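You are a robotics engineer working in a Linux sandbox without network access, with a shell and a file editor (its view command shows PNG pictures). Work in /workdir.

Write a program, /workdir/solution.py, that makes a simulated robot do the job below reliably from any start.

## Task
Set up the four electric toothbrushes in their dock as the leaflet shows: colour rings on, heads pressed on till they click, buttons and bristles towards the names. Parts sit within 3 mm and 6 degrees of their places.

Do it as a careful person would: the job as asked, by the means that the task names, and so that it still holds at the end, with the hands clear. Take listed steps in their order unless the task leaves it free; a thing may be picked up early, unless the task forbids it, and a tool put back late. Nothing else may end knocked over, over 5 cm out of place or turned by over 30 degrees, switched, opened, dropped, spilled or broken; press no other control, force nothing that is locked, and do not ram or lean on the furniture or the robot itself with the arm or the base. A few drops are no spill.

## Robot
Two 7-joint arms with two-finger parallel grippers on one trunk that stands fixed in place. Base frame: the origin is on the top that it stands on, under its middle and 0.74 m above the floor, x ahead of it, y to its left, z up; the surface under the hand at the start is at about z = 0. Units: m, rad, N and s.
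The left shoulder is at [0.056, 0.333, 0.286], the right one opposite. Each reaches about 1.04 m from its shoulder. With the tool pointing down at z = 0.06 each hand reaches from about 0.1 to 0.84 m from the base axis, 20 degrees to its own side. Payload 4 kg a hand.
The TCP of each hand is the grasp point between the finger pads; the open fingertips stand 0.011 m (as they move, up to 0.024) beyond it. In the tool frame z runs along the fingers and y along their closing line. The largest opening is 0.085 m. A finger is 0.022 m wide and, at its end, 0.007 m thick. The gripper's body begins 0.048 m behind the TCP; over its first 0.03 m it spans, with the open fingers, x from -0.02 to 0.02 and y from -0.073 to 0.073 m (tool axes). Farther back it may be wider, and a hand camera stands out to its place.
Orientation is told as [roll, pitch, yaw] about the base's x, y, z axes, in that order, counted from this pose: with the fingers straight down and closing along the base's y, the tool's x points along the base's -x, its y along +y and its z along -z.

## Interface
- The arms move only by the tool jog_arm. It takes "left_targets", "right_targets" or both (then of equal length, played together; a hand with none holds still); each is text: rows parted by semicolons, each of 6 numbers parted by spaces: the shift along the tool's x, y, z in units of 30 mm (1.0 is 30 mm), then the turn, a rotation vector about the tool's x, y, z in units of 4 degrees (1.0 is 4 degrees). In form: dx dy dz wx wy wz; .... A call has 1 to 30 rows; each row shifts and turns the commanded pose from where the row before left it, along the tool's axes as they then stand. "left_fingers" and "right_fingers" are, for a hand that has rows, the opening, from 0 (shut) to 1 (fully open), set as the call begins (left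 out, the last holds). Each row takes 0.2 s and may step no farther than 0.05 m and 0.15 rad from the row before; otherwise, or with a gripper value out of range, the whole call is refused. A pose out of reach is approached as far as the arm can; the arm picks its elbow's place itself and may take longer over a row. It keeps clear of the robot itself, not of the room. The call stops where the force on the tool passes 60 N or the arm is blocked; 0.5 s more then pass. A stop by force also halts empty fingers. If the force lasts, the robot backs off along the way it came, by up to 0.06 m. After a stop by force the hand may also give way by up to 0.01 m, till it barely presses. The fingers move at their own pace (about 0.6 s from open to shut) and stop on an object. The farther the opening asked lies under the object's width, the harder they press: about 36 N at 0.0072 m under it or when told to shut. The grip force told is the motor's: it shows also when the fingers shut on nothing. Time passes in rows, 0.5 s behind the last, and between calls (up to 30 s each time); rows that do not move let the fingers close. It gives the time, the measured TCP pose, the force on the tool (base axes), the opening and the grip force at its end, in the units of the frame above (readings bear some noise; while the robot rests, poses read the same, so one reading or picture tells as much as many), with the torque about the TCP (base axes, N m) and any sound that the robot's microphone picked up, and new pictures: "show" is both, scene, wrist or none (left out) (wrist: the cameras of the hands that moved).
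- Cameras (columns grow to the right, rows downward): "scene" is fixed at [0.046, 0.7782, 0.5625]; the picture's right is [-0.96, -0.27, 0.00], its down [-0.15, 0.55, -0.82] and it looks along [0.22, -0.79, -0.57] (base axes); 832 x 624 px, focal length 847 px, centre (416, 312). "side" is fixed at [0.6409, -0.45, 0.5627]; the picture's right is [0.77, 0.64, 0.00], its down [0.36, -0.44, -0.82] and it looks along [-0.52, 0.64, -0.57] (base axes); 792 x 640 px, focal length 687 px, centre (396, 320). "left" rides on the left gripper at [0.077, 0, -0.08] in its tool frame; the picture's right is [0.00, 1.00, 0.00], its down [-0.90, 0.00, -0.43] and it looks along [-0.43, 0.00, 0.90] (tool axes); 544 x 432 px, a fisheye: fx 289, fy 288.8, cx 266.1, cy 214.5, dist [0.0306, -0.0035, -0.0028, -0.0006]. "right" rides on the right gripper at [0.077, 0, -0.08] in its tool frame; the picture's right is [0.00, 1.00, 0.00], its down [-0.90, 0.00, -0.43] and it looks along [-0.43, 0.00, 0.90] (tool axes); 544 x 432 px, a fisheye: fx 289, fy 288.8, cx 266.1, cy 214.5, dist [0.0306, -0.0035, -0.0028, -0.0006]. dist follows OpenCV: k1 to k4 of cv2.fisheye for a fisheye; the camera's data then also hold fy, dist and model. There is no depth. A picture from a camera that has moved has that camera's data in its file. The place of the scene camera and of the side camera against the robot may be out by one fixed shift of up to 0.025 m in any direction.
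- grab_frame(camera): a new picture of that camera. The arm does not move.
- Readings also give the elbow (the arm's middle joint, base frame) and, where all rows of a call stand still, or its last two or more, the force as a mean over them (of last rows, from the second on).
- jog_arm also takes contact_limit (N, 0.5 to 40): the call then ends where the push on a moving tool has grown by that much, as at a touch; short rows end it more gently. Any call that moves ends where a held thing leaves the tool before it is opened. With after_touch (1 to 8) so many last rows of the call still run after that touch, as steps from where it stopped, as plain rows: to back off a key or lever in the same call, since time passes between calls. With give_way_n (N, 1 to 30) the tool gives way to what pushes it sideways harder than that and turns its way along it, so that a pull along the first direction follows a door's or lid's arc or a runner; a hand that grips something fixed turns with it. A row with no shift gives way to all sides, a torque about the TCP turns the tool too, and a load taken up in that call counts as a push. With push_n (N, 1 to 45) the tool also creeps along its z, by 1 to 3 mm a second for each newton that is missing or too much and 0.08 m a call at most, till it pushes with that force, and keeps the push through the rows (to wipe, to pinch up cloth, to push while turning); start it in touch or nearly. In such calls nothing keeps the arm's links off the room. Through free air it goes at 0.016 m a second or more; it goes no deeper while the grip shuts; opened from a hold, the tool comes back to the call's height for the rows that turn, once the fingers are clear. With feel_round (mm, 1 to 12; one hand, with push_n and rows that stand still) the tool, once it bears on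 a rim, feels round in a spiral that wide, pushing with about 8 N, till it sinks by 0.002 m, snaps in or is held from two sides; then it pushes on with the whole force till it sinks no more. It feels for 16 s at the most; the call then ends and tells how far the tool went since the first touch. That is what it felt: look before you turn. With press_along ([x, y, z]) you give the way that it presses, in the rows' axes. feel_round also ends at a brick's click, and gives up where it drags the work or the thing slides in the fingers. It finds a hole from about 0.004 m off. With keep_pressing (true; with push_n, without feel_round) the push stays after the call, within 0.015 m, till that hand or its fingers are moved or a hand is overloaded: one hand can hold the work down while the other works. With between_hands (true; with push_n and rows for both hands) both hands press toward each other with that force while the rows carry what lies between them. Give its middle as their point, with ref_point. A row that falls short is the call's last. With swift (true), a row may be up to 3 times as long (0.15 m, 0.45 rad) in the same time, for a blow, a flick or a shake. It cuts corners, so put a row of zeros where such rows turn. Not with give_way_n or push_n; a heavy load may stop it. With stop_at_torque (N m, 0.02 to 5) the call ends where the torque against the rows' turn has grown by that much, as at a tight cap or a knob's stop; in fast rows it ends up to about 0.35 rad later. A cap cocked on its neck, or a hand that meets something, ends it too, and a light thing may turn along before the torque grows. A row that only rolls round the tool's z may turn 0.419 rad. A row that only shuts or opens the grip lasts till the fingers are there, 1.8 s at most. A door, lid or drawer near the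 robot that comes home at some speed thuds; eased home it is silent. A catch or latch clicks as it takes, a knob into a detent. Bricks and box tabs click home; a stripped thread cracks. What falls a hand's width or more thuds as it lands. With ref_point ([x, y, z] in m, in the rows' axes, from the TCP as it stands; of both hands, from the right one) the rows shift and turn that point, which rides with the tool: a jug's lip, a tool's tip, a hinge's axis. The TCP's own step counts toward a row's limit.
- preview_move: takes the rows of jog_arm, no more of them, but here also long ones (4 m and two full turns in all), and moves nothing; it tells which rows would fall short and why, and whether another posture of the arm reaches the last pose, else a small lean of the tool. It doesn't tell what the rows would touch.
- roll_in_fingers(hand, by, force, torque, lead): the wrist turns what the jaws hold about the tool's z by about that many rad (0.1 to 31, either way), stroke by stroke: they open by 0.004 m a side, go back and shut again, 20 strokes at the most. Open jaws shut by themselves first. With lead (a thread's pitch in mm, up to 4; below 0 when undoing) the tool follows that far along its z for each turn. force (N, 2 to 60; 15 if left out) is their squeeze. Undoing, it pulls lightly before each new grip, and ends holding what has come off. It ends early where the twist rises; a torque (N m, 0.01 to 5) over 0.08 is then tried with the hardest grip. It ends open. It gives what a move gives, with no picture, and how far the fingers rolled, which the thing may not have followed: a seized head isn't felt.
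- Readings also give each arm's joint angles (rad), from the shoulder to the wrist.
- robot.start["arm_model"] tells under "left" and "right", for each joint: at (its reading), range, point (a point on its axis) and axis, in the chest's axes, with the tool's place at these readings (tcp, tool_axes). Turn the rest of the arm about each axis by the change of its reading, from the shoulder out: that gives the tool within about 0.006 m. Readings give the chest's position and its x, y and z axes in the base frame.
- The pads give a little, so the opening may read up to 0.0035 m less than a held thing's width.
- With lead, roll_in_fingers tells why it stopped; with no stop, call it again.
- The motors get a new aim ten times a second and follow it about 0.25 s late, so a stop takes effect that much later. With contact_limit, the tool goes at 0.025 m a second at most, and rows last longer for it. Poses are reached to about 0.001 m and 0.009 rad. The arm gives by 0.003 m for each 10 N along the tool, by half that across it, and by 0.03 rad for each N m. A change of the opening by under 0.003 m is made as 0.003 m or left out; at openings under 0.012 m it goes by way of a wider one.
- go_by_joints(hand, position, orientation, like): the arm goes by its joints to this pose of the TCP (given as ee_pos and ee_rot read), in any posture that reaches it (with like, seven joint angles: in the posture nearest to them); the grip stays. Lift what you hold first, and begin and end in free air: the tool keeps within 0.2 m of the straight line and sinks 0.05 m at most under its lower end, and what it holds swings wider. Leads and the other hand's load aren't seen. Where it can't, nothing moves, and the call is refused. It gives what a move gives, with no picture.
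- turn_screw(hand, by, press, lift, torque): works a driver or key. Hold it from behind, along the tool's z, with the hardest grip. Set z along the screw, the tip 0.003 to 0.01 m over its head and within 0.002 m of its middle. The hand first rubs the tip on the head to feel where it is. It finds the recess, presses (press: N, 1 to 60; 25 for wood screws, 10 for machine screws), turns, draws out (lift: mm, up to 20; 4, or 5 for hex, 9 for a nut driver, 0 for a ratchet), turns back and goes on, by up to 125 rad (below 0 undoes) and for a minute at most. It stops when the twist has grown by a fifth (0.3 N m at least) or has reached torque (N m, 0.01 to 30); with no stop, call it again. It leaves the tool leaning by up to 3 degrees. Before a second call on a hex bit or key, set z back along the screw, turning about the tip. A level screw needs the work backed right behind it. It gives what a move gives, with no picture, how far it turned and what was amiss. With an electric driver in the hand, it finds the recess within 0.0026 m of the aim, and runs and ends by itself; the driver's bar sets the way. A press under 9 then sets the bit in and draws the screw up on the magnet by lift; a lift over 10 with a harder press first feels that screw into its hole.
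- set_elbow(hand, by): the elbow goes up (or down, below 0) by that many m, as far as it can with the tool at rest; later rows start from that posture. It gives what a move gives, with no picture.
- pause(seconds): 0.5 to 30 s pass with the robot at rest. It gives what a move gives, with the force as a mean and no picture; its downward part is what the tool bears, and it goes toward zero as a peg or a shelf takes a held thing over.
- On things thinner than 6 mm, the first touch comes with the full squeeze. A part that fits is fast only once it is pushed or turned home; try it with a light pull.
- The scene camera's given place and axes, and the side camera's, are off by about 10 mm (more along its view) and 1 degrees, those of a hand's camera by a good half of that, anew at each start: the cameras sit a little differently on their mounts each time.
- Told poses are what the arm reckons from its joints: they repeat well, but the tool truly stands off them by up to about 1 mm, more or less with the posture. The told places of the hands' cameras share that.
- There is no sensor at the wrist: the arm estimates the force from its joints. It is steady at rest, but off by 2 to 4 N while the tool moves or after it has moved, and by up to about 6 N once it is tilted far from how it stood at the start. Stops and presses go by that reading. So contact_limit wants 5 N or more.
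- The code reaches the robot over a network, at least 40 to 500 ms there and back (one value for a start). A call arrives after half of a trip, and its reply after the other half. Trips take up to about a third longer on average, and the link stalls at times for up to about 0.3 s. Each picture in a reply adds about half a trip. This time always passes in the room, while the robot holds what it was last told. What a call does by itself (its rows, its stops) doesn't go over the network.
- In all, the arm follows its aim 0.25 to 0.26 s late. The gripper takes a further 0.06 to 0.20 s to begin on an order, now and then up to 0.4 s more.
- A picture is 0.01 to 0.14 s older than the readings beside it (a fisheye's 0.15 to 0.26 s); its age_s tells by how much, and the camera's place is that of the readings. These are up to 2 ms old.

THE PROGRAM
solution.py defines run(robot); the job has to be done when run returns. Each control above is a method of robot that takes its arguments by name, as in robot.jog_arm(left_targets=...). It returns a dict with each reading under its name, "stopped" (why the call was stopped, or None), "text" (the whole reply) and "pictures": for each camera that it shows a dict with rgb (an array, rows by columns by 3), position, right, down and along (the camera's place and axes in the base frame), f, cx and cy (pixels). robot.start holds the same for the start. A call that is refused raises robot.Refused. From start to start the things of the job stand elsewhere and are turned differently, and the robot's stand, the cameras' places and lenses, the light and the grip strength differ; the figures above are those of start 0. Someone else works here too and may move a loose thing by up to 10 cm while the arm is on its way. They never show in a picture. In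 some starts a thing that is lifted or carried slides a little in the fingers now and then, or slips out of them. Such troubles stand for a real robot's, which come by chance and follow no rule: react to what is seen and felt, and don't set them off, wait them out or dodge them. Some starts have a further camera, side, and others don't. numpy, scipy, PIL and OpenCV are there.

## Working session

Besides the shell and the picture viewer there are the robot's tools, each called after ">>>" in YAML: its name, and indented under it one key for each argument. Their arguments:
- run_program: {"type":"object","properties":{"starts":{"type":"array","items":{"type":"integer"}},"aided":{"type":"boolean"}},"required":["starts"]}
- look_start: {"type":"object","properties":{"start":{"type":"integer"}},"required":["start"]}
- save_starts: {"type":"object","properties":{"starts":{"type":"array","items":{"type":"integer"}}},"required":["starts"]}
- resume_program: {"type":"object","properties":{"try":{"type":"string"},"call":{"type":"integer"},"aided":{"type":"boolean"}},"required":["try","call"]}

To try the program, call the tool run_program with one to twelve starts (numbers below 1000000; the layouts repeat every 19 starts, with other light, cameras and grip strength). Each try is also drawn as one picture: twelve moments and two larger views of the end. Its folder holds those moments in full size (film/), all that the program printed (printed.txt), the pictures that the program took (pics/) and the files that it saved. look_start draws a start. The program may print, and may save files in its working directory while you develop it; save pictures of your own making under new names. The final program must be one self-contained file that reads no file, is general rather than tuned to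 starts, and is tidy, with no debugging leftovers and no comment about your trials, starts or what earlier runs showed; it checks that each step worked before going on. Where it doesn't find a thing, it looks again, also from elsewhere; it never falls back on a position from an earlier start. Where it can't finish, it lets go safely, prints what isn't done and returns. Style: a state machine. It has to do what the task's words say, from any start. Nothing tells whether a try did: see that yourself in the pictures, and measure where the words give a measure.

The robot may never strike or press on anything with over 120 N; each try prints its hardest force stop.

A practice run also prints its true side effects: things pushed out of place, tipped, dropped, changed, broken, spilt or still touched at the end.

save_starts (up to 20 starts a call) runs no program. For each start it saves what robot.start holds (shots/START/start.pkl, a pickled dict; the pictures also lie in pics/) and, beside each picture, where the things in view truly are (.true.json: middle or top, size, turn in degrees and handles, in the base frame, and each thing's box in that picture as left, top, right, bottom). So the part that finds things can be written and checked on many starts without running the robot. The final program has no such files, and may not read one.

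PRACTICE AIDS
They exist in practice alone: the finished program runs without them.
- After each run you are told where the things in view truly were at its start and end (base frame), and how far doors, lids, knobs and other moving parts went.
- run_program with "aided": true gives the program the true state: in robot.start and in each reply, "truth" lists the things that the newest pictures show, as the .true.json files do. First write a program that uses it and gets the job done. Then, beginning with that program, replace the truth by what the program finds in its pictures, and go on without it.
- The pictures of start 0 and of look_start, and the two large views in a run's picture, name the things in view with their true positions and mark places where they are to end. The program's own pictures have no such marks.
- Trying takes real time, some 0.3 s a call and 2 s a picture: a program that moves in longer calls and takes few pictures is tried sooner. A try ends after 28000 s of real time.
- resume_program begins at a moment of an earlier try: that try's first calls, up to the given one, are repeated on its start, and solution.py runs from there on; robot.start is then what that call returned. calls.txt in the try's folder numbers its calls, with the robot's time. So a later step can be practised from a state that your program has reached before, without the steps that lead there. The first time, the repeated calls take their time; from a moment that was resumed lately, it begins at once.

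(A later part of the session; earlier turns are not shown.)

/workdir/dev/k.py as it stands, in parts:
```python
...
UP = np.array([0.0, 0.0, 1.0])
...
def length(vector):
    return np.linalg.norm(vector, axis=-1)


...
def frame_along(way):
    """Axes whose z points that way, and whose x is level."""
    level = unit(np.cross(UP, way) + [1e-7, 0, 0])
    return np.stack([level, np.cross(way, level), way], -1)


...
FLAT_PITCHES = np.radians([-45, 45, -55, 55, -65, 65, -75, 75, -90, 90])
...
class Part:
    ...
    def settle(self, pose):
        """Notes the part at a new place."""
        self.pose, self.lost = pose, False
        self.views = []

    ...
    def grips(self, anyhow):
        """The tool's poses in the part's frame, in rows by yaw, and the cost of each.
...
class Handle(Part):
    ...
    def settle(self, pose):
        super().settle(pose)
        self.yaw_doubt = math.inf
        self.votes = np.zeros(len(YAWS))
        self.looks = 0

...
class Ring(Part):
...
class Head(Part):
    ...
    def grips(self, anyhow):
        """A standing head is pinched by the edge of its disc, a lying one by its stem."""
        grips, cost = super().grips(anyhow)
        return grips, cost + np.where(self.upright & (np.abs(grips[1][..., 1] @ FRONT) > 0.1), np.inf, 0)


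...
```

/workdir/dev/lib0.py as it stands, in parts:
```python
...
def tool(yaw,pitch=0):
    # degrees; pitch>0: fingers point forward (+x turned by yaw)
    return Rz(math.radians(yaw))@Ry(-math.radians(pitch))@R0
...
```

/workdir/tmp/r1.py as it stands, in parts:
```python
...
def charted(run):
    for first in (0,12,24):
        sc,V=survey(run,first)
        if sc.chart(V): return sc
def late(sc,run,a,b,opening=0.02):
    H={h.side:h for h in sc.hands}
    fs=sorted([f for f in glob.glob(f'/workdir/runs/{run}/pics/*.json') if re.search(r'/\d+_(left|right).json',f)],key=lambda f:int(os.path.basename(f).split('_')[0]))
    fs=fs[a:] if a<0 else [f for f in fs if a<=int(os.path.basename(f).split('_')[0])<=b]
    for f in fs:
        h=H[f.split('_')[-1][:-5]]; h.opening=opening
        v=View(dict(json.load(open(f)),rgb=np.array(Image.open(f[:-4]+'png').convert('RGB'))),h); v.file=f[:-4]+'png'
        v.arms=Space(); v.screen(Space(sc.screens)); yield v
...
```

```bash
cd /workdir/tmp; export OPENBLAS_NUM_THREADS=1; cat > g6.py <<'E'
from r1 import *
np.set_printoptions(precision=1,suppress=True,linewidth=200)
run='060_start170'; sc=charted(run)
for v in late(sc,run,299,570,0.0164):
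    n=int(os.path.basename(v.file)[:3])
    if n in (302,311,316,320,324,438,448,453,457,545,554,558,563): print(n,(v.tool[0]*1000),np.degrees(math.acos(-v.tool[1][2,2])).round(0),'cam up' if v.tool[1][2,0]>0 else 'cam down')
r=Ring(0); r.settle((np.array([0.3,0,0.0085]),frame_along(np.array([1.,0,0]))))
(pos,ax),cost=r.grips(False)
xs,zs=np.meshgrid(np.linspace(-0.011,0.011,45),np.linspace(-0.01,0.0235,68)); pad=np.stack([xs.ravel(),0*xs.ravel()+0.0082,zs.ravel()],-1)
for i,j in np.argwhere(np.isfinite(cost)):
    p=pos[i,j]+pad@ax[i,j].T; rad=length(p[:,:2]); top=np.interp(rad,[0.009,0.0125,0.0135],[0,-0.014,-0.03])
    print(i,'pitch',np.degrees(FLAT_PITCHES[j]).round(),'ring in tool',(ax[i,j].T@(0.004*UP-pos[i,j]))*1000,'gap',((top-p[:,2]).max()*1000).round(1),round(cost[i,j],1))
E
python g6.py; grep -A9 -E "^#(230-230|417-417)" ../runs/028_start79/log.txt | cut -c1-150; cd ..; grep -n "RING_" src/*.py | grep -v "^src/e_fit"
```

```text
302 [ 535.1 -562.6   27.3] 17.0 cam down
311 [ 455.3 -225.4  213.4] 61.0 cam up
316 [ 456.6 -225.8  211.4] 65.0 cam up
320 [ 456.7 -226.   212.1] 65.0 cam up
324 [ 455.5 -226.4  211.8] 65.0 cam up
438 [215.5 -91.7  28.8] 18.0 cam down
448 [ 439.  -190.2  208.8] 64.0 cam up
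453 [ 438.5 -188.2  208.9] 64.0 cam up
457 [ 439.7 -189.8  208.2] 64.0 cam up
545 [283.2   6.8  28.8] 29.0 cam down
554 [ 454.8 -229.2  207.3] 68.0 cam up
558 [ 455.  -229.5  206.7] 67.0 cam up
563 [ 455.2 -230.1  206.5] 67.0 cam up
0 pitch -45.0 ring in tool [ 5.3  0.  20.1] gap 4.4 1.6
0 pitch -55.0 ring in tool [ 4.9  0.  19.9] gap 7.5 1.9
0 pitch -65.0 ring in tool [ 4.3  0.  19.6] gap 11.6 2.3
0 pitch -75.0 ring in tool [ 3.3  0.  18.9] gap 11.0 2.6
0 pitch -90.0 ring in tool [ 0.   0.  17.1] gap 7.0 3.1
12 pitch 45.0 ring in tool [-5.3  0.  20.1] gap 4.4 1.6
12 pitch 55.0 ring in tool [-4.9  0.  19.9] gap 7.5 1.9
12 pitch 65.0 ring in tool [-4.3  0.  19.6] gap 11.6 2.3
12 pitch 75.0 ring in tool [-3.3  0.  18.9] gap 11.0 2.6
12 pitch 90.0 ring in tool [-0.   0.  17.1] gap 7.0 3.1
#230-230 CHOOSE Ri0 left cost 5.4 pitch 35L rise 0.20 aside False [0s cpu0.3]
   #236 measure Ri0 True (2,-0,0,tilt95/88) d0.0
   #238 measure Ri0 True (2,-0,1,tilt95/88) d0.0
   #241 measure Ri0 True (2,0,1,tilt95/89) d0.0
   #245 held (2,1,1,tilt95/88) grip [ 1.6 -0.1 22.7]
#230-245 GRASP Ri0  [33s cpu1.5]
#245-246 CARRY Ri0  [14s cpu0.0]
   #247 held (2,2,1,tilt7/0) grip [ 1.3  0.  22.8]
   #249 held (2,2,1,tilt7/0) grip [ 1.5  0.2 22.5]
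#246-251 INSERT Ri0 gap 2.0 F [1.2 1.5 0.9] [16s cpu0.7]
--
#417-417 CHOOSE Ri3 right cost 8.0 pitch 10L rise 0.20 aside False [0s cpu0.1]
   #424 measure Ri3 True (-0,1,2,tilt95/103) d0.0
   #426 measure Ri3 True (-1,0,2,tilt95/98) d0.0
   #429 measure Ri3 True (-1,-0,1,tilt95/95) d0.0
   #433 held (2,8,1,tilt96/92) grip [11.   0.2 19.6]
#417-433 GRASP Ri3  [30s cpu2.8]
#433-436 CARRY Ri3  [9s cpu0.3]
   #437 held (1,-2,-7,tilt4/5) grip [10.5  0.1 18.4]
   #439 held (-0,-1,-8) grip [10.6 -0.  18.5]
#436-441 INSERT Ri3 gap 1.3 F [-0.9  1.4 -0.8] [20s cpu3.1]
src/a_head.py:31:RING_HEIGHT, RING_OUTER, RING_INNER = 0.008, 0.0084, 0.0063
src/g_parts.py:263:    bulk = ((0.0039, 0.0041, RING_OUTER),)
src/g_parts.py:264:    span, balance, odds = RING_HEIGHT, RING_HEIGHT / 2, (1, 0.9, 0.7)
src/g_parts.py:266:    lying_holds, play = (RING_HEIGHT / 2,), (0.008, 0.07, 0)
src/h_scene.py:526:            position, axes = position + RING_HEIGHT * axes[:, 2], axes @ about_y(math.pi)
```

```bash
cd /workdir; ls; ls src; wc -l src/*.py; cmp solution.py dev/solution_060.py && echo same; ls runs | tail -5
```

```text
dev
pics
runs
shots
solution.py
src
src_bak1
src_bak10
src_bak11
src_bak12
src_bak13
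src_bak2
src_bak3
src_bak4
src_bak5
src_bak6
src_bak7
src_bak8
src_bak9
start0
tmp
a_head.py
b_kin.py
c_hand.py
d_view.py
e_fit.py
f_find.py
g_parts.py
h_scene.py
i_job.py
   135 src/a_head.py
   274 src/b_kin.py
   136 src/c_hand.py
   137 src/d_view.py
   243 src/e_fit.py
   115 src/f_find.py
   328 src/g_parts.py
   655 src/h_scene.py
   543 src/i_job.py
  2566 total
same
060_start168
060_start169
060_start170
060_start171
060_start172
```

```bash
cd /workdir; cat src/a*.py src/b*.py src/c*.py
```

```text
"""Sets up four electric toothbrushes in their dock: handles, then colour rings, then heads.

Lengths are in metres, angles in radians, poses are (position, axes) in the base frame.
A part's z runs up its axis from its foot; its front (button, bristles, names) faces its -y.
"""
import copy
import math
from enum import Enum

import cv2
import numpy as np
from scipy import ndimage
from scipy.spatial.transform import Rotation

# ---------------------------------------------------------------- the product, as on the leaflet

BRUSHES = (("black", "red"), ("white", "purple"), ("pink", "yellow"), ("green", "blue"))

DOCK_HALF = (0.1275, 0.045)
DOCK_TOP, RIM_TOP = 0.020, 0.034
SOCKETS = np.array([[(k - 1.5) * 0.06, 0.008, DOCK_TOP] for k in range(4)])
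DOTS = SOCKETS + [-0.014, -0.036, 0.0]
HOLDER_HALF = (0.085, 0.025)
HOLDER_TOP = 0.012
PEGS = np.array([[(k - 1.5) * 0.04, 0.0, HOLDER_TOP] for k in range(4)])
LEAFLET_HALF, LEAFLET_DEPTH, LEAFLET_TOP = 0.21, 0.155, 0.265

SHOULDER, NECK_TOP, SHAFT_TOP = 0.140, 0.148, 0.170
PANEL_FOOT, PANEL_TOP, PANEL_ANGLE = 0.029, 0.101, 0.663
BUTTON, BUTTON_RADIUS = np.array([0.0, -0.0145, 0.088]), 0.0049
RING_HEIGHT, RING_OUTER, RING_INNER = 0.008, 0.0084, 0.0063
HEAD_LENGTH, DISC_AT, DISC_RADIUS = 0.077, 0.070, 0.007
HANDLE_PROFILE = ((0.0, 0.0135), (0.110, 0.0135), (0.126, 0.0125), (SHOULDER, 0.009))
TUFT_PROFILE = ((-0.003, DISC_RADIUS), (0.0036, DISC_RADIUS), (0.0044, 0.006), (0.011, 0.006))
HEAD_PROFILE = ((0.0, 0.007), (0.011, 0.007), (0.048, 0.0035), (0.063, 0.0035))

# ---------------------------------------------------------------- geometry

UP = np.array([0.0, 0.0, 1.0])
FRONT = np.array([0.0, -1.0, 0.0])
WORKPLACE = np.array([0.3, 0.0, 0.0])
TOOL_DOWN = np.diag([-1.0, 1.0, -1.0])
RANDOM = np.random.default_rng(0)


def turn(vector):
    """Rotation matrices for rotation vectors."""
    vector = np.asarray(vector, float)
    return Rotation.from_rotvec(vector.reshape(-1, 3)).as_matrix().reshape(vector.shape[:-1] + (3, 3))


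def turn_of(matrix):
    """Rotation vectors for rotation matrices."""
    return Rotation.from_matrix(matrix.reshape(-1, 3, 3)).as_rotvec().reshape(matrix.shape[:-1])


def about_y(angle):
    return turn(np.multiply.outer(angle, [0.0, 1.0, 0.0]))


def about_z(angle):
    return turn(np.multiply.outer(angle, UP))


def tool_axes(yaw, pitch):
    """The tool pointing down, its fingers swung ahead by pitch, then turned by yaw."""
    return about_z(yaw) @ about_y(-np.asarray(pitch)) @ TOOL_DOWN


def apply(matrix, vector):
    return (matrix @ np.asarray(vector)[..., None])[..., 0]


def inverse(matrix):
    return np.swapaxes(matrix, -1, -2)


def compose(pose, local):
    """A pose that is given in another pose's frame."""
    return pose[0] + apply(pose[1], local[0]), pose[1] @ local[1]


def undo(pose):
    return -apply(inverse(pose[1]), pose[0]), inverse(pose[1])


def raised(pose, height):
    return pose[0] + height * UP, pose[1]


def length(vector):
    return np.linalg.norm(vector, axis=-1)


def unit(vector):
    return vector / (length(vector)[..., None] + 1e-12)


def wrap(angle):
    return (angle + math.pi) % (2 * math.pi) - math.pi


def yaw_of(axes):
    return math.atan2(axes[1, 0] - axes[0, 1], axes[0, 0] + axes[1, 1])


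def frame_along(way):
    """Axes whose z points that way, and whose x is level."""
    level = unit(np.cross(UP, way) + [1e-7, 0, 0])
    return np.stack([level, np.cross(way, level), way], -1)


def grid(*ranges):
    """Every combination of the values, one per row."""
    return np.stack(np.meshgrid(*ranges, indexing="ij"), -1).reshape(-1, len(ranges))


def every(firsts, seconds):
    """Every pair of one of the firsts and one of the seconds, as two arrays."""
    first, second = grid(np.arange(len(firsts)), np.arange(len(seconds))).T
    return np.asarray(firsts)[first], np.asarray(seconds)[second]


def circle(count):
    angle = np.arange(count) * 2 * math.pi / count
    return np.stack([np.cos(angle), np.sin(angle), np.zeros(count)], -1)


class Trouble(Exception):
    """A step that did not work out."""


class Refusal(Trouble):
    """A move that the robot would not make."""


# ---------------------------------------------------------------- kinematics and clearance

FINGERTIP, OPEN_TIP = 0.024, np.array([0.0, 0.0, 0.011])
OPEN = 0.085
JOINT_MARGIN = 0.28
CRUISE, LEAST_RISE = 0.21, 0.095
WAYS_UP = UP + 0.35 * np.concatenate([[0 * UP], circle(6)])
CAMERA_PLACE = np.array([0.077, 0.0, -0.08])
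CAMERA_AXES = about_y(-0.4442) @ about_z(math.pi / 2)
HAND_BULK = np.array([[0, 0, 0, 0.03], [0, 0, -0.06, 0.07], [0.05, 0, -0.12, 0.055], [0, 0, -0.14, 0.05],
                      [0, 0, -0.22, 0.05]])


def hand_spheres(opening, leeway=0.0):
    """The gripper as spheres (x, y, z, radius) in the tool's frame, with safety margins less the leeway."""
    half = opening / 2
    finger = [(x, half + 0.004, 0.020, 0.0055) for x in (-0.007, 0.007)]
    finger += [(x, half + 0.0075, z, 0.010) for x in (-0.004, 0.004) for z in (0.010, 0.0, -0.010)]
    finger += [(x, half + y, -0.023, 0.013) for x in (-0.006, 0.006) for y in (0.010, 0.027)]
    finger += [(0.0, half + 0.029 + (0.033 - half) * s, -0.030 - 0.038 * s, 0.014) for s in (0.2, 0.6, 1.0)]
    finger += [(x, half / 2 + 0.010, -0.040, 0.014) for x in (-0.010, 0.010)]
    finger += [(0.0, 0.042, -0.080, 0.020), (0.0, 0.018, -0.067, 0.026), (0.066, 0.022, -0.148, 0.034)]
    body = [(0.0, 0.0, -z, 0.050) for z in (0.115, 0.15, 0.19, 0.23, 0.27)]
    body += [(-0.040, 0.0, -0.098, 0.034), (0.083, 0.0, -0.093, 0.029)]
    return np.array(finger + [(x, -y, z, r) for x, y, z, r in finger] + body) - (0, 0, 0, leeway)


def hand_boxes(opening):
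    """What the hand's camera sees of the gripper, as boxes (middle, half size) in the tool's frame."""
    half = opening / 2
    tip = FINGERTIP - 0.057 + math.sqrt(0.057 ** 2 - (half - 0.005) ** 2)
    finger = [((0, half + 0.004, tip - 0.019), (0.0118, 0.0045, 0.0198)),
              ((0, half + 0.012, tip - 0.032), (0.0118, 0.005, 0.016)),
              ((0, half + 0.021, tip - 0.064), (0.019, 0.017, 0.027)),
              ((0, 0.035, -0.097), (0.021, 0.036, 0.04))]
    return [(np.array(middle) * (1, side, 1), size) for middle, size in finger for side in (1, -1)]


def from_segment(points, start, end):
    along = end - start
    share = np.clip(((points - start) * along).sum(-1) / (along * along).sum(-1), 0, 1)
    return length(points - start - share[..., None] * along)


class Space:
    """Solid things: what an arm has to keep clear of, and what a camera cannot see through."""

    def __init__(self, *others):
        self.capsules = [capsule for other in others for capsule in other.capsules]
        self.boxes = [box for other in others for box in other.boxes]
        self.fields = [field for other in others for field in other.fields]

    def add_capsule(self, start, end, radius):
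        self.capsules.append([*start, *end, radius])

    def add_box(self, middle, axes, half):
        self.boxes.append((np.asarray(middle), axes, np.asarray(half)))

    def distance(self, points):
        flat = points.reshape(-1, 3)
        parts = [self._distance(flat[i:i + 8000]) for i in range(0, len(flat), 8000)]
        return np.concatenate(parts + [[]]).reshape(points.shape[:-1])

    def _distance(self, points):
        table = np.array(self.capsules)
        start, along, radius = table[:, :3], table[:, 3:6] - table[:, :3], table[:, 6]
        way = unit(along)
        ahead = points @ way.T - (start * way).sum(1)
        share = np.clip(ahead, 0, length(along))
        square = (points ** 2).sum(1)[:, None] - 2 * points @ start.T + (start ** 2).sum(1)
        nearest = (np.sqrt(np.abs(square - share * (2 * ahead - share))) - radius).min(1)
        for middle, axes, half in self.boxes:
            beyond = np.abs((points - middle) @ axes) - half
            nearest = np.minimum(nearest, length(np.maximum(beyond, 0)) + np.minimum(beyond.max(1), 0))
        for field in self.fields:
            nearest = np.minimum(nearest, field(points))
        return nearest

    def depth(self, eye, rays):
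        """How far the eye sees along each ray."""
        depth = np.full(len(rays), np.inf)
        for *ends, radius in self.capsules:
            start, end = np.reshape(ends, (2, 3))
            way = unit(end - start)
            slant = rays @ way
            share = ((eye - start) @ way - slant * (rays @ (eye - start))) / (1.000001 - slant ** 2)
            nearest = start + np.clip(share, 0, length(end - start))[:, None] * way - eye
            ahead = (nearest * rays).sum(1)
            inside = radius ** 2 + ahead ** 2 - (nearest ** 2).sum(1)
            depth = np.where((inside > 0) & (ahead > 0), np.minimum(depth, ahead - np.sqrt(np.abs(inside))), depth)
        for middle, axes, half in self.boxes:
            shares = (np.array([-half, half])[:, None] - (eye - middle) @ axes) / (rays @ axes + 1e-12)
            enters, leaves = shares.min(0).max(1), shares.max(0).min(1)
            depth = np.where((enters < leaves) & (leaves > 0), np.minimum(depth, enters), depth)
        return depth

    def hides(self, eye, points):
        return self.depth(eye, unit(points - eye)) < length(points - eye)

    def hand_room(self, position, axes, spheres):
        """Least clearance of the hand at each pose; the fingertips may come down to the table."""
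        centres = position[..., None, :] + spheres[:, :3] @ inverse(axes)
        over_table = np.where(spheres[:, 2] > -0.015, 1.0, centres[..., 2])
        return (np.minimum(self.distance(centres), over_table) - spheres[:, 3]).min(-1)


class Chain:
    """The seven joints of one arm; every method takes many postures at once."""

    def __init__(self, start, side):
        model = start["arm_model"][side]
        origin, chest = np.array(start["chest position"]), np.array(start["chest axes"]).T
        self.rest = np.array(model["at"])
        self.low, self.high = np.array(model["range"]).T
        self.points = np.array(model["point"]) @ chest.T + origin
        self.axes = unit(np.array(model["axis"]) @ chest.T)
        self.tcp = chest @ model["tcp"] + origin
        self.tool = turn(turn_of(chest @ np.array(model["tool_axes"]).T))
        self.cross = np.array([np.cross(np.eye(3), axis) for axis in self.axes])
        tip, self.straight_tool, points, axes = self.forward(np.zeros(7))
        self.signs = np.sign(axes[np.arange(7), [2, 1, 2, 1, 2, 1, 2]])
        self.foot = np.append(points[0, :2], 0.0)
        self.shoulder = self.foot + UP * points[1, 2]
        self.upper, self.fore, self.hand = np.diff([*points[[1, 3, 5], 2], tip[2]])

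    def forward(self, joints):
        """The tool's position and axes, and the joints' points and axes."""
        change = np.asarray(joints) - self.rest
        rotation = np.broadcast_to(np.eye(3), change.shape[:-1] + (3, 3))
        shift = np.zeros(change.shape[:-1] + (3,))
        points, axes = [], []
        for i, cross in enumerate(self.cross):
            points.append(rotation @ self.points[i] + shift)
            axes.append(rotation @ self.axes[i])
            angle = change[..., i, None, None]
            rotation = rotation @ (np.eye(3) + np.sin(angle) * cross + (1 - np.cos(angle)) * (cross @ cross))
            shift = points[-1] - rotation @ self.points[i]
        return rotation @ self.tcp + shift, rotation @ self.tool, np.stack(points, -2), np.stack(axes, -2)

    def follow(self, joints, position, axes, rounds=2):
        """The postures reached on going to nearby poses with the least joint motion, and the miss."""
        for _ in range(rounds):
            tip, tool, points, pins = self.forward(joints)
            twist = np.cross(inverse(tool), inverse(axes)).sum(-2) / 2
            miss = np.concatenate([position - tip, twist], -1)
            columns = np.concatenate([np.cross(pins, tip[..., None, :] - points), pins], -1)
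            pull = np.linalg.solve(inverse(columns) @ columns + 1e-5 * np.eye(6), miss[..., None])
            joints = joints + np.clip((columns @ pull)[..., 0], -0.5, 0.5)
        return joints, length(miss)

    def slack(self, joints):
        """Distance from the ends of the joints' ranges, past the margin."""
        return np.minimum(joints - self.low, self.high - joints).min(-1) - JOINT_MARGIN

    def postures(self, position, axes):
        """Elbow-up postures for poses, and for each the number of its pose."""
        swivels = np.radians([-75, -50, -25, 0, 25, 50, 75])
        index, swivel, flip_shoulder, flip_wrist = grid(np.arange(len(position)), swivels, [1, -1], [1, -1]).T
        index = index.astype(int)
        reach = position[index] - self.hand * axes[index, :, 2] - self.shoulder
        span, way = length(reach), unit(reach)
        cosine = np.clip((span ** 2 + self.upper ** 2 - self.fore ** 2) / (2 * span * self.upper), -1, 1)
        aside = unit(np.cross(UP, way))
        bulge = np.cos(swivel)[:, None] * np.cross(way, aside) + np.sin(swivel)[:, None] * aside
        upper = cosine[:, None] * way + np.sqrt(1 - cosine ** 2)[:, None] * bulge
        hinge = np.cross(bulge, way)
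        bend = np.arccos(np.clip((unit(reach - self.upper * upper) * upper).sum(-1), -1, 1))
        frame = np.stack([np.cross(hinge, upper), hinge, upper], -1)
        wrist = inverse(frame @ about_y(bend)) @ axes[index] @ self.straight_tool.T
        joints = np.column_stack([self._angles(frame, flip_shoulder), bend, self._angles(wrist, flip_wrist)])
        joints *= self.signs
        keep = self.slack(joints) > -0.03
        joints, miss = self.follow(joints[keep], position[index[keep]], axes[index[keep]], 3)
        good = (miss < 1e-3) & (self.slack(joints) > 0)
        return joints[good], index[keep][good]

    @staticmethod
    def _angles(matrix, flip):
        """The turns about z, y and z that make up the matrices."""
        return np.column_stack([np.arctan2(flip * matrix[:, 1, 2], flip * matrix[:, 0, 2]),
                                flip * np.arccos(np.clip(matrix[:, 2, 2], -1, 1)),
                                np.arctan2(flip * matrix[:, 2, 1], -flip * matrix[:, 2, 0])])

    def links(self, joints):
        """The arm in one posture as capsules (start, end, radius)."""
        tip, tool, points, pins = self.forward(joints)
        return [(self.foot, self.shoulder, 0.048),
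                (self.shoulder - 0.012 * pins[1], self.shoulder + 0.012 * pins[1], 0.048),
                (points[1], points[3], 0.047), (points[3], points[5], 0.055),
                (points[5], tip - 0.1 * tool[:, 2], 0.05),
                (tip - 0.14 * tool[:, 2] + 0.02 * tool[:, 0], tip - 0.05 * tool[:, 2], 0.085)]

    def arm_room(self, joints, space, spheres=HAND_BULK):
        """Least clearance of the links from the space, and of the hand from its own arm."""
        tip, tool, points, _ = self.forward(joints)
        shoulder, elbow, wrist = (points[..., i, None, :] for i in (1, 3, 5))
        centres = np.concatenate([shoulder + (elbow - shoulder) * np.linspace(0.3, 1, 5)[:, None],
                                  elbow + (wrist - elbow) * np.linspace(0.25, 1, 4)[:, None]], -2)
        radii = np.array([0.075, 0.075, 0.075, 0.075, 0.09, 0.07, 0.065, 0.065, 0.08])
        outside = (np.minimum(space.distance(centres), centres[..., 2] - 0.02) - radii).min(-1)
        hand = tip[..., None, :] + spheres[:, :3] @ inverse(tool)
        own = np.minimum(from_segment(hand, self.foot, self.shoulder), from_segment(hand, shoulder, elbow))
        return np.minimum(outside, (own - spheres[:, 3] - 0.065).min(-1))

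    def room(self, joints, space, spheres):
        """Least clearance of the arm and of the spheres that its hand carries."""
        tip, tool, _, _ = self.forward(joints)
        arm = self.arm_room(joints, space, np.concatenate([HAND_BULK, spheres]))
        return np.minimum(arm, space.hand_room(tip, tool, spheres))

    def stations(self, position, axes, lift, space, spheres):
        """For each pose, the cost of working there and the best posture at the top of the way down to it.

        That top is shifted from the pose by lift. Poses that cannot be served cost infinitely much.
        """
        costs, tops = np.full(len(position), np.inf), np.zeros((len(position), 7))
        room = space.hand_room(position, axes, spheres)
        open_ = np.flatnonzero(room > 0)
        column = position[open_] + np.linspace(0, lift, int(lift[2] / 0.012) + 1)[:, None]
        room[open_] = space.hand_room(column, axes[open_], spheres).min(0)
        open_ = np.flatnonzero(room > 0)
        if not len(open_):
            return costs, tops
        joints, index = self.postures(position[open_], axes[open_])
        index = open_[index]
        slack, arm = np.full(len(index), np.inf), np.full(len(index), np.inf)
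        for shift in np.linspace(0, lift, math.ceil(lift[2] / 0.06) + 1):
            joints, miss = self.follow(joints, position[index] + shift, axes[index])
            slack = np.minimum(slack, self.slack(joints))
            arm = np.minimum(arm, self.arm_room(joints, space))
            keep = (slack > 0) & (arm > 0) & (miss < 0.02)
            joints, index, slack, arm = joints[keep], index[keep], slack[keep], arm[keep]
        elbow = self.forward(joints)[2][:, 3, 2]
        cost = (2.5 * np.exp(-room[index] / 0.006) + 1.5 * np.exp(-arm / 0.025) + np.exp(-slack / 0.15)
                + 2.0 * np.maximum(0.6 - elbow, 0) + 0.25 * (np.abs(joints[:, 2]) + np.abs(joints[:, 4])))
        for i in np.argsort(-cost):
            costs[index[i]], tops[index[i]] = cost[i], joints[i]
        return costs, tops

    def route(self, start, goal, space, spheres):
        """Postures from start to goal that are joined by clear straight lines in joint space."""
        need = min(0.008, self.room(np.array([start, goal]), space, spheres).min() - 0.003)

        def clear(a, b):
            line = np.linspace(a, b, int(np.abs(b - a).max() / 0.05) + 2)
            return all(self.room(part, space, spheres).min() > need for part in (line[::5], line))

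        if clear(start, goal):
            return [start, goal]
        vias = start + RANDOM.uniform(-0.2, 1.2, (3000, 1)).clip(0, 1) * (goal - start)
        vias += RANDOM.normal(size=vias.shape) * RANDOM.uniform(0.05, 0.8, (len(vias), 1))
        vias = np.concatenate([vias] + [self._raised(end) for end in (start, goal)])
        vias = vias[self.slack(vias) > -0.15]
        vias = vias[self.room(vias, space, spheres) > 0.015]
        trees = [[start]], [[goal]]
        for via in vias[np.argsort(length(vias - start) + length(vias - goal))][:900]:
            ways = []
            for tree in trees:
                stems = tree[:1] + sorted(tree[1:], key=lambda stem: length(stem[-1] - via))[:2]
                ways.append(next((stem + [via] for stem in stems if clear(stem[-1], via)), None))
                tree += ways[-1:] * bool(ways[-1])
            if all(ways):
                return ways[0] + ways[1][-2::-1]
        raise Trouble("no clear way for the arm")

    def _raised(self, joints):
        """Postures with the tool straight above where it is in the given one."""
        tip, tool, _, _ = self.forward(joints)
        found = [joints]
        for height in (0.04, 0.08, 0.12, 0.16):
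            found.append(self.follow(found[-1], tip + height * UP, tool)[0])
        return np.array(found[1:])

# ---------------------------------------------------------------- motion

class Hand:
    """One arm with its gripper and camera."""

    def __init__(self, robot, side):
        self.robot, self.side = robot, side
        self.chain = Chain(robot.start, side)
        self.inward = -1 if side == "left" else 1
        self.rest = np.array([0.3 * self.inward, -0.4, 0, 0.4, 0, 1.6, 0]) * self.chain.signs
        self.resting = False
        self.mount = np.zeros(3), np.eye(3)
        self.table_tint = np.array([0.31, -0.29, 4.6])
        self.offsets = []
        self.note(robot.start)
        self.aim = self.pose

    def note(self, reply):
        """Takes in the readings of a reply; poses are told in the frame that the camera's place is told in."""
        read = {key[len(self.side) + 1:]: value for key, value in reply.items() if key.startswith(self.side + "_")}
        self.joints = np.array(read["joint angles"])
        self.opening = read["width"]
        self.force = np.array(read.get("mean force", read["force"]))
        self.clicked = any(line.startswith("heard") and ("snap" in line or "click" in line)
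                           for line in reply.get("text", "").splitlines())
        position = np.array(read["ee_pos"])
        axes = Rotation.from_euler("xyz", read["ee_rot"]).as_matrix() @ TOOL_DOWN
        picture = reply.get("pictures", {}).get(self.side)
        if picture is not None:
            self.view = View(picture, self)
            seen_position, seen_axes = self.view.tool
            self.offsets.append([*(seen_position - position), *turn_of(seen_axes @ axes.T)])
        offset = np.median(self.offsets[-9:], 0) if self.offsets else np.zeros(6)
        self.pose = position + offset[:3], turn(offset[3:]) @ axes

    def _rows(self, pose, step):
        start, start_axes = self.aim
        shift, spin = pose[0] - start, turn_of(start_axes.T @ pose[1])
        count = max(1, math.ceil(length(shift) / step), math.ceil(length(spin) / min(0.14, 6 * step)))
        return [[*shift @ start_axes @ turn(spin * i / count) / count / 0.03, *np.degrees(spin / count) / 4]
                for i in range(count)]

    def _targets(self, rows):
        return {self.side + "_targets": "; ".join(" ".join(f"{value:.5f}" for value in row) for row in rows)}

    def _call(self, control, **arguments):
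        """Tells whether the call ended at a touch that it was to stop at; any other stop is trouble."""
        try:
            reply = control(**arguments)
        except self.robot.Refused as refusal:
            raise Refusal(f"a move was refused: {refusal}") from None
        self.note(reply)
        stopped = reply["stopped"]
        if stopped:
            self.aim = self.pose
            if not ("contact_limit" in arguments and "asked" in stopped):
                raise Trouble(stopped)
        return bool(stopped)

    def can_reach(self, pose):
        return "fall short" not in self.robot.preview_move(**self._targets(self._rows(pose, 0.045)))["text"]

    def glide(self, pose, step=0.035, touch=None, look=False):
        """Goes straight to a pose. With touch, ends at that force and tells whether it did."""
        rows = self._rows(pose, step) + [[0] * 6] * (3 if look else 0)
        for i in range(0, len(rows), 30):
            options = {"contact_limit": touch} if touch else {}
            if look and i + 30 >= len(rows):
                options["show"] = "wrist"
            if self._call(self.robot.jog_arm, **self._targets(rows[i:i + 30]), **options):
                return True
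        astray = length(self.pose[0] - pose[0]) > 0.002 or length(turn_of(self.pose[1].T @ pose[1])) > 0.02
        self.aim = self.pose if astray else pose
        return False

    def wait(self):
        self._call(self.robot.jog_arm, **self._targets([[0] * 6] * 3))

    def look(self):
        self._call(self.robot.jog_arm, **self._targets([[0] * 6] * 2), show="wrist")

    def fingers(self, opening):
        self._call(self.robot.jog_arm, **self._targets([[0] * 6]), **{self.side + "_fingers": opening / OPEN})

    def open_wide(self):
        if self.opening < OPEN - 0.001:
            self.fingers(OPEN)

    def push_home(self, floor, force):
        """Pushes straight down in small steps, up to that force or down to that height; tells whether it clicked."""
        start, unloaded = self.pose[0], self.force[2]
        clicked = self.clicked
        while not clicked and self.force[2] - unloaded < force and self.pose[0][2] > floor:
            drift = (self.pose[0] - start) * (1, 1, 0)
            goal = self.aim[0] - 0.6 * drift - 0.002 * UP, self.aim[1]
            self._call(self.robot.jog_arm, **self._targets(self._rows(goal, 0.001) + [[0] * 6] * 2))
            self.aim, clicked = goal, self.clicked
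        eased = raised(self.aim, 0.0003 * max(self.force[2] - unloaded, 0))
        self._call(self.robot.jog_arm, **self._targets(self._rows(eased, 0.004)))
        self.aim = eased
        return clicked

    def travel(self, goal, space, spheres):
        """Goes to a posture by a clear way that keeps as high over the table as its ends allow."""
        tips, tools, _, _ = self.chain.forward(np.array([self.joints, goal]))
        lowest = (tips[:, 2:] + tools[:, 2] @ spheres[:, :3].T - spheres[:, 3]).min()
        space = Space(space)
        space.add_box(np.zeros(3), np.eye(3), (2, 2, min(lowest - 0.015, CRUISE - 0.025)))
        stops = self.chain.route(self.joints, goal, space, spheres)
        self.resting = False
        for start, end in zip(stops, stops[1:]):
            self._swing(start, end)
        if length(self.pose[0] - tips[1]) > 0.02:
            raise Trouble("the arm did not get where it was sent")
        self.resting = goal is self.rest

    def _swing(self, start, end):
        """Goes along a line in joint space, in legs along which the tool goes nearly straight.

        A long leg that the robot refuses is halved; a short one is done as a glide.
        """
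        tips, tools, _, _ = self.chain.forward(np.linspace(start, end, 13))
        sags = min(tips[0, 2], tips[-1, 2]) - tips[:, 2].min() > 0.02
        if length(tips - np.linspace(tips[0], tips[-1], 13)).max() < 0.1 and not sags:
            angles = Rotation.from_matrix(tools[-1] @ TOOL_DOWN).as_euler("xyz")
            try:
                self._call(self.robot.go_by_joints, hand=self.side, position=tips[-1].tolist(),
                           orientation=angles.tolist(), like=end.tolist())
                self.aim = self.pose
                return
            except Refusal:
                if np.abs(end - start).max() < 0.7:
                    self.glide((tips[-1], tools[-1]))
                    return
        self._swing(start, (start + end) / 2)
        self._swing((start + end) / 2, end)
```

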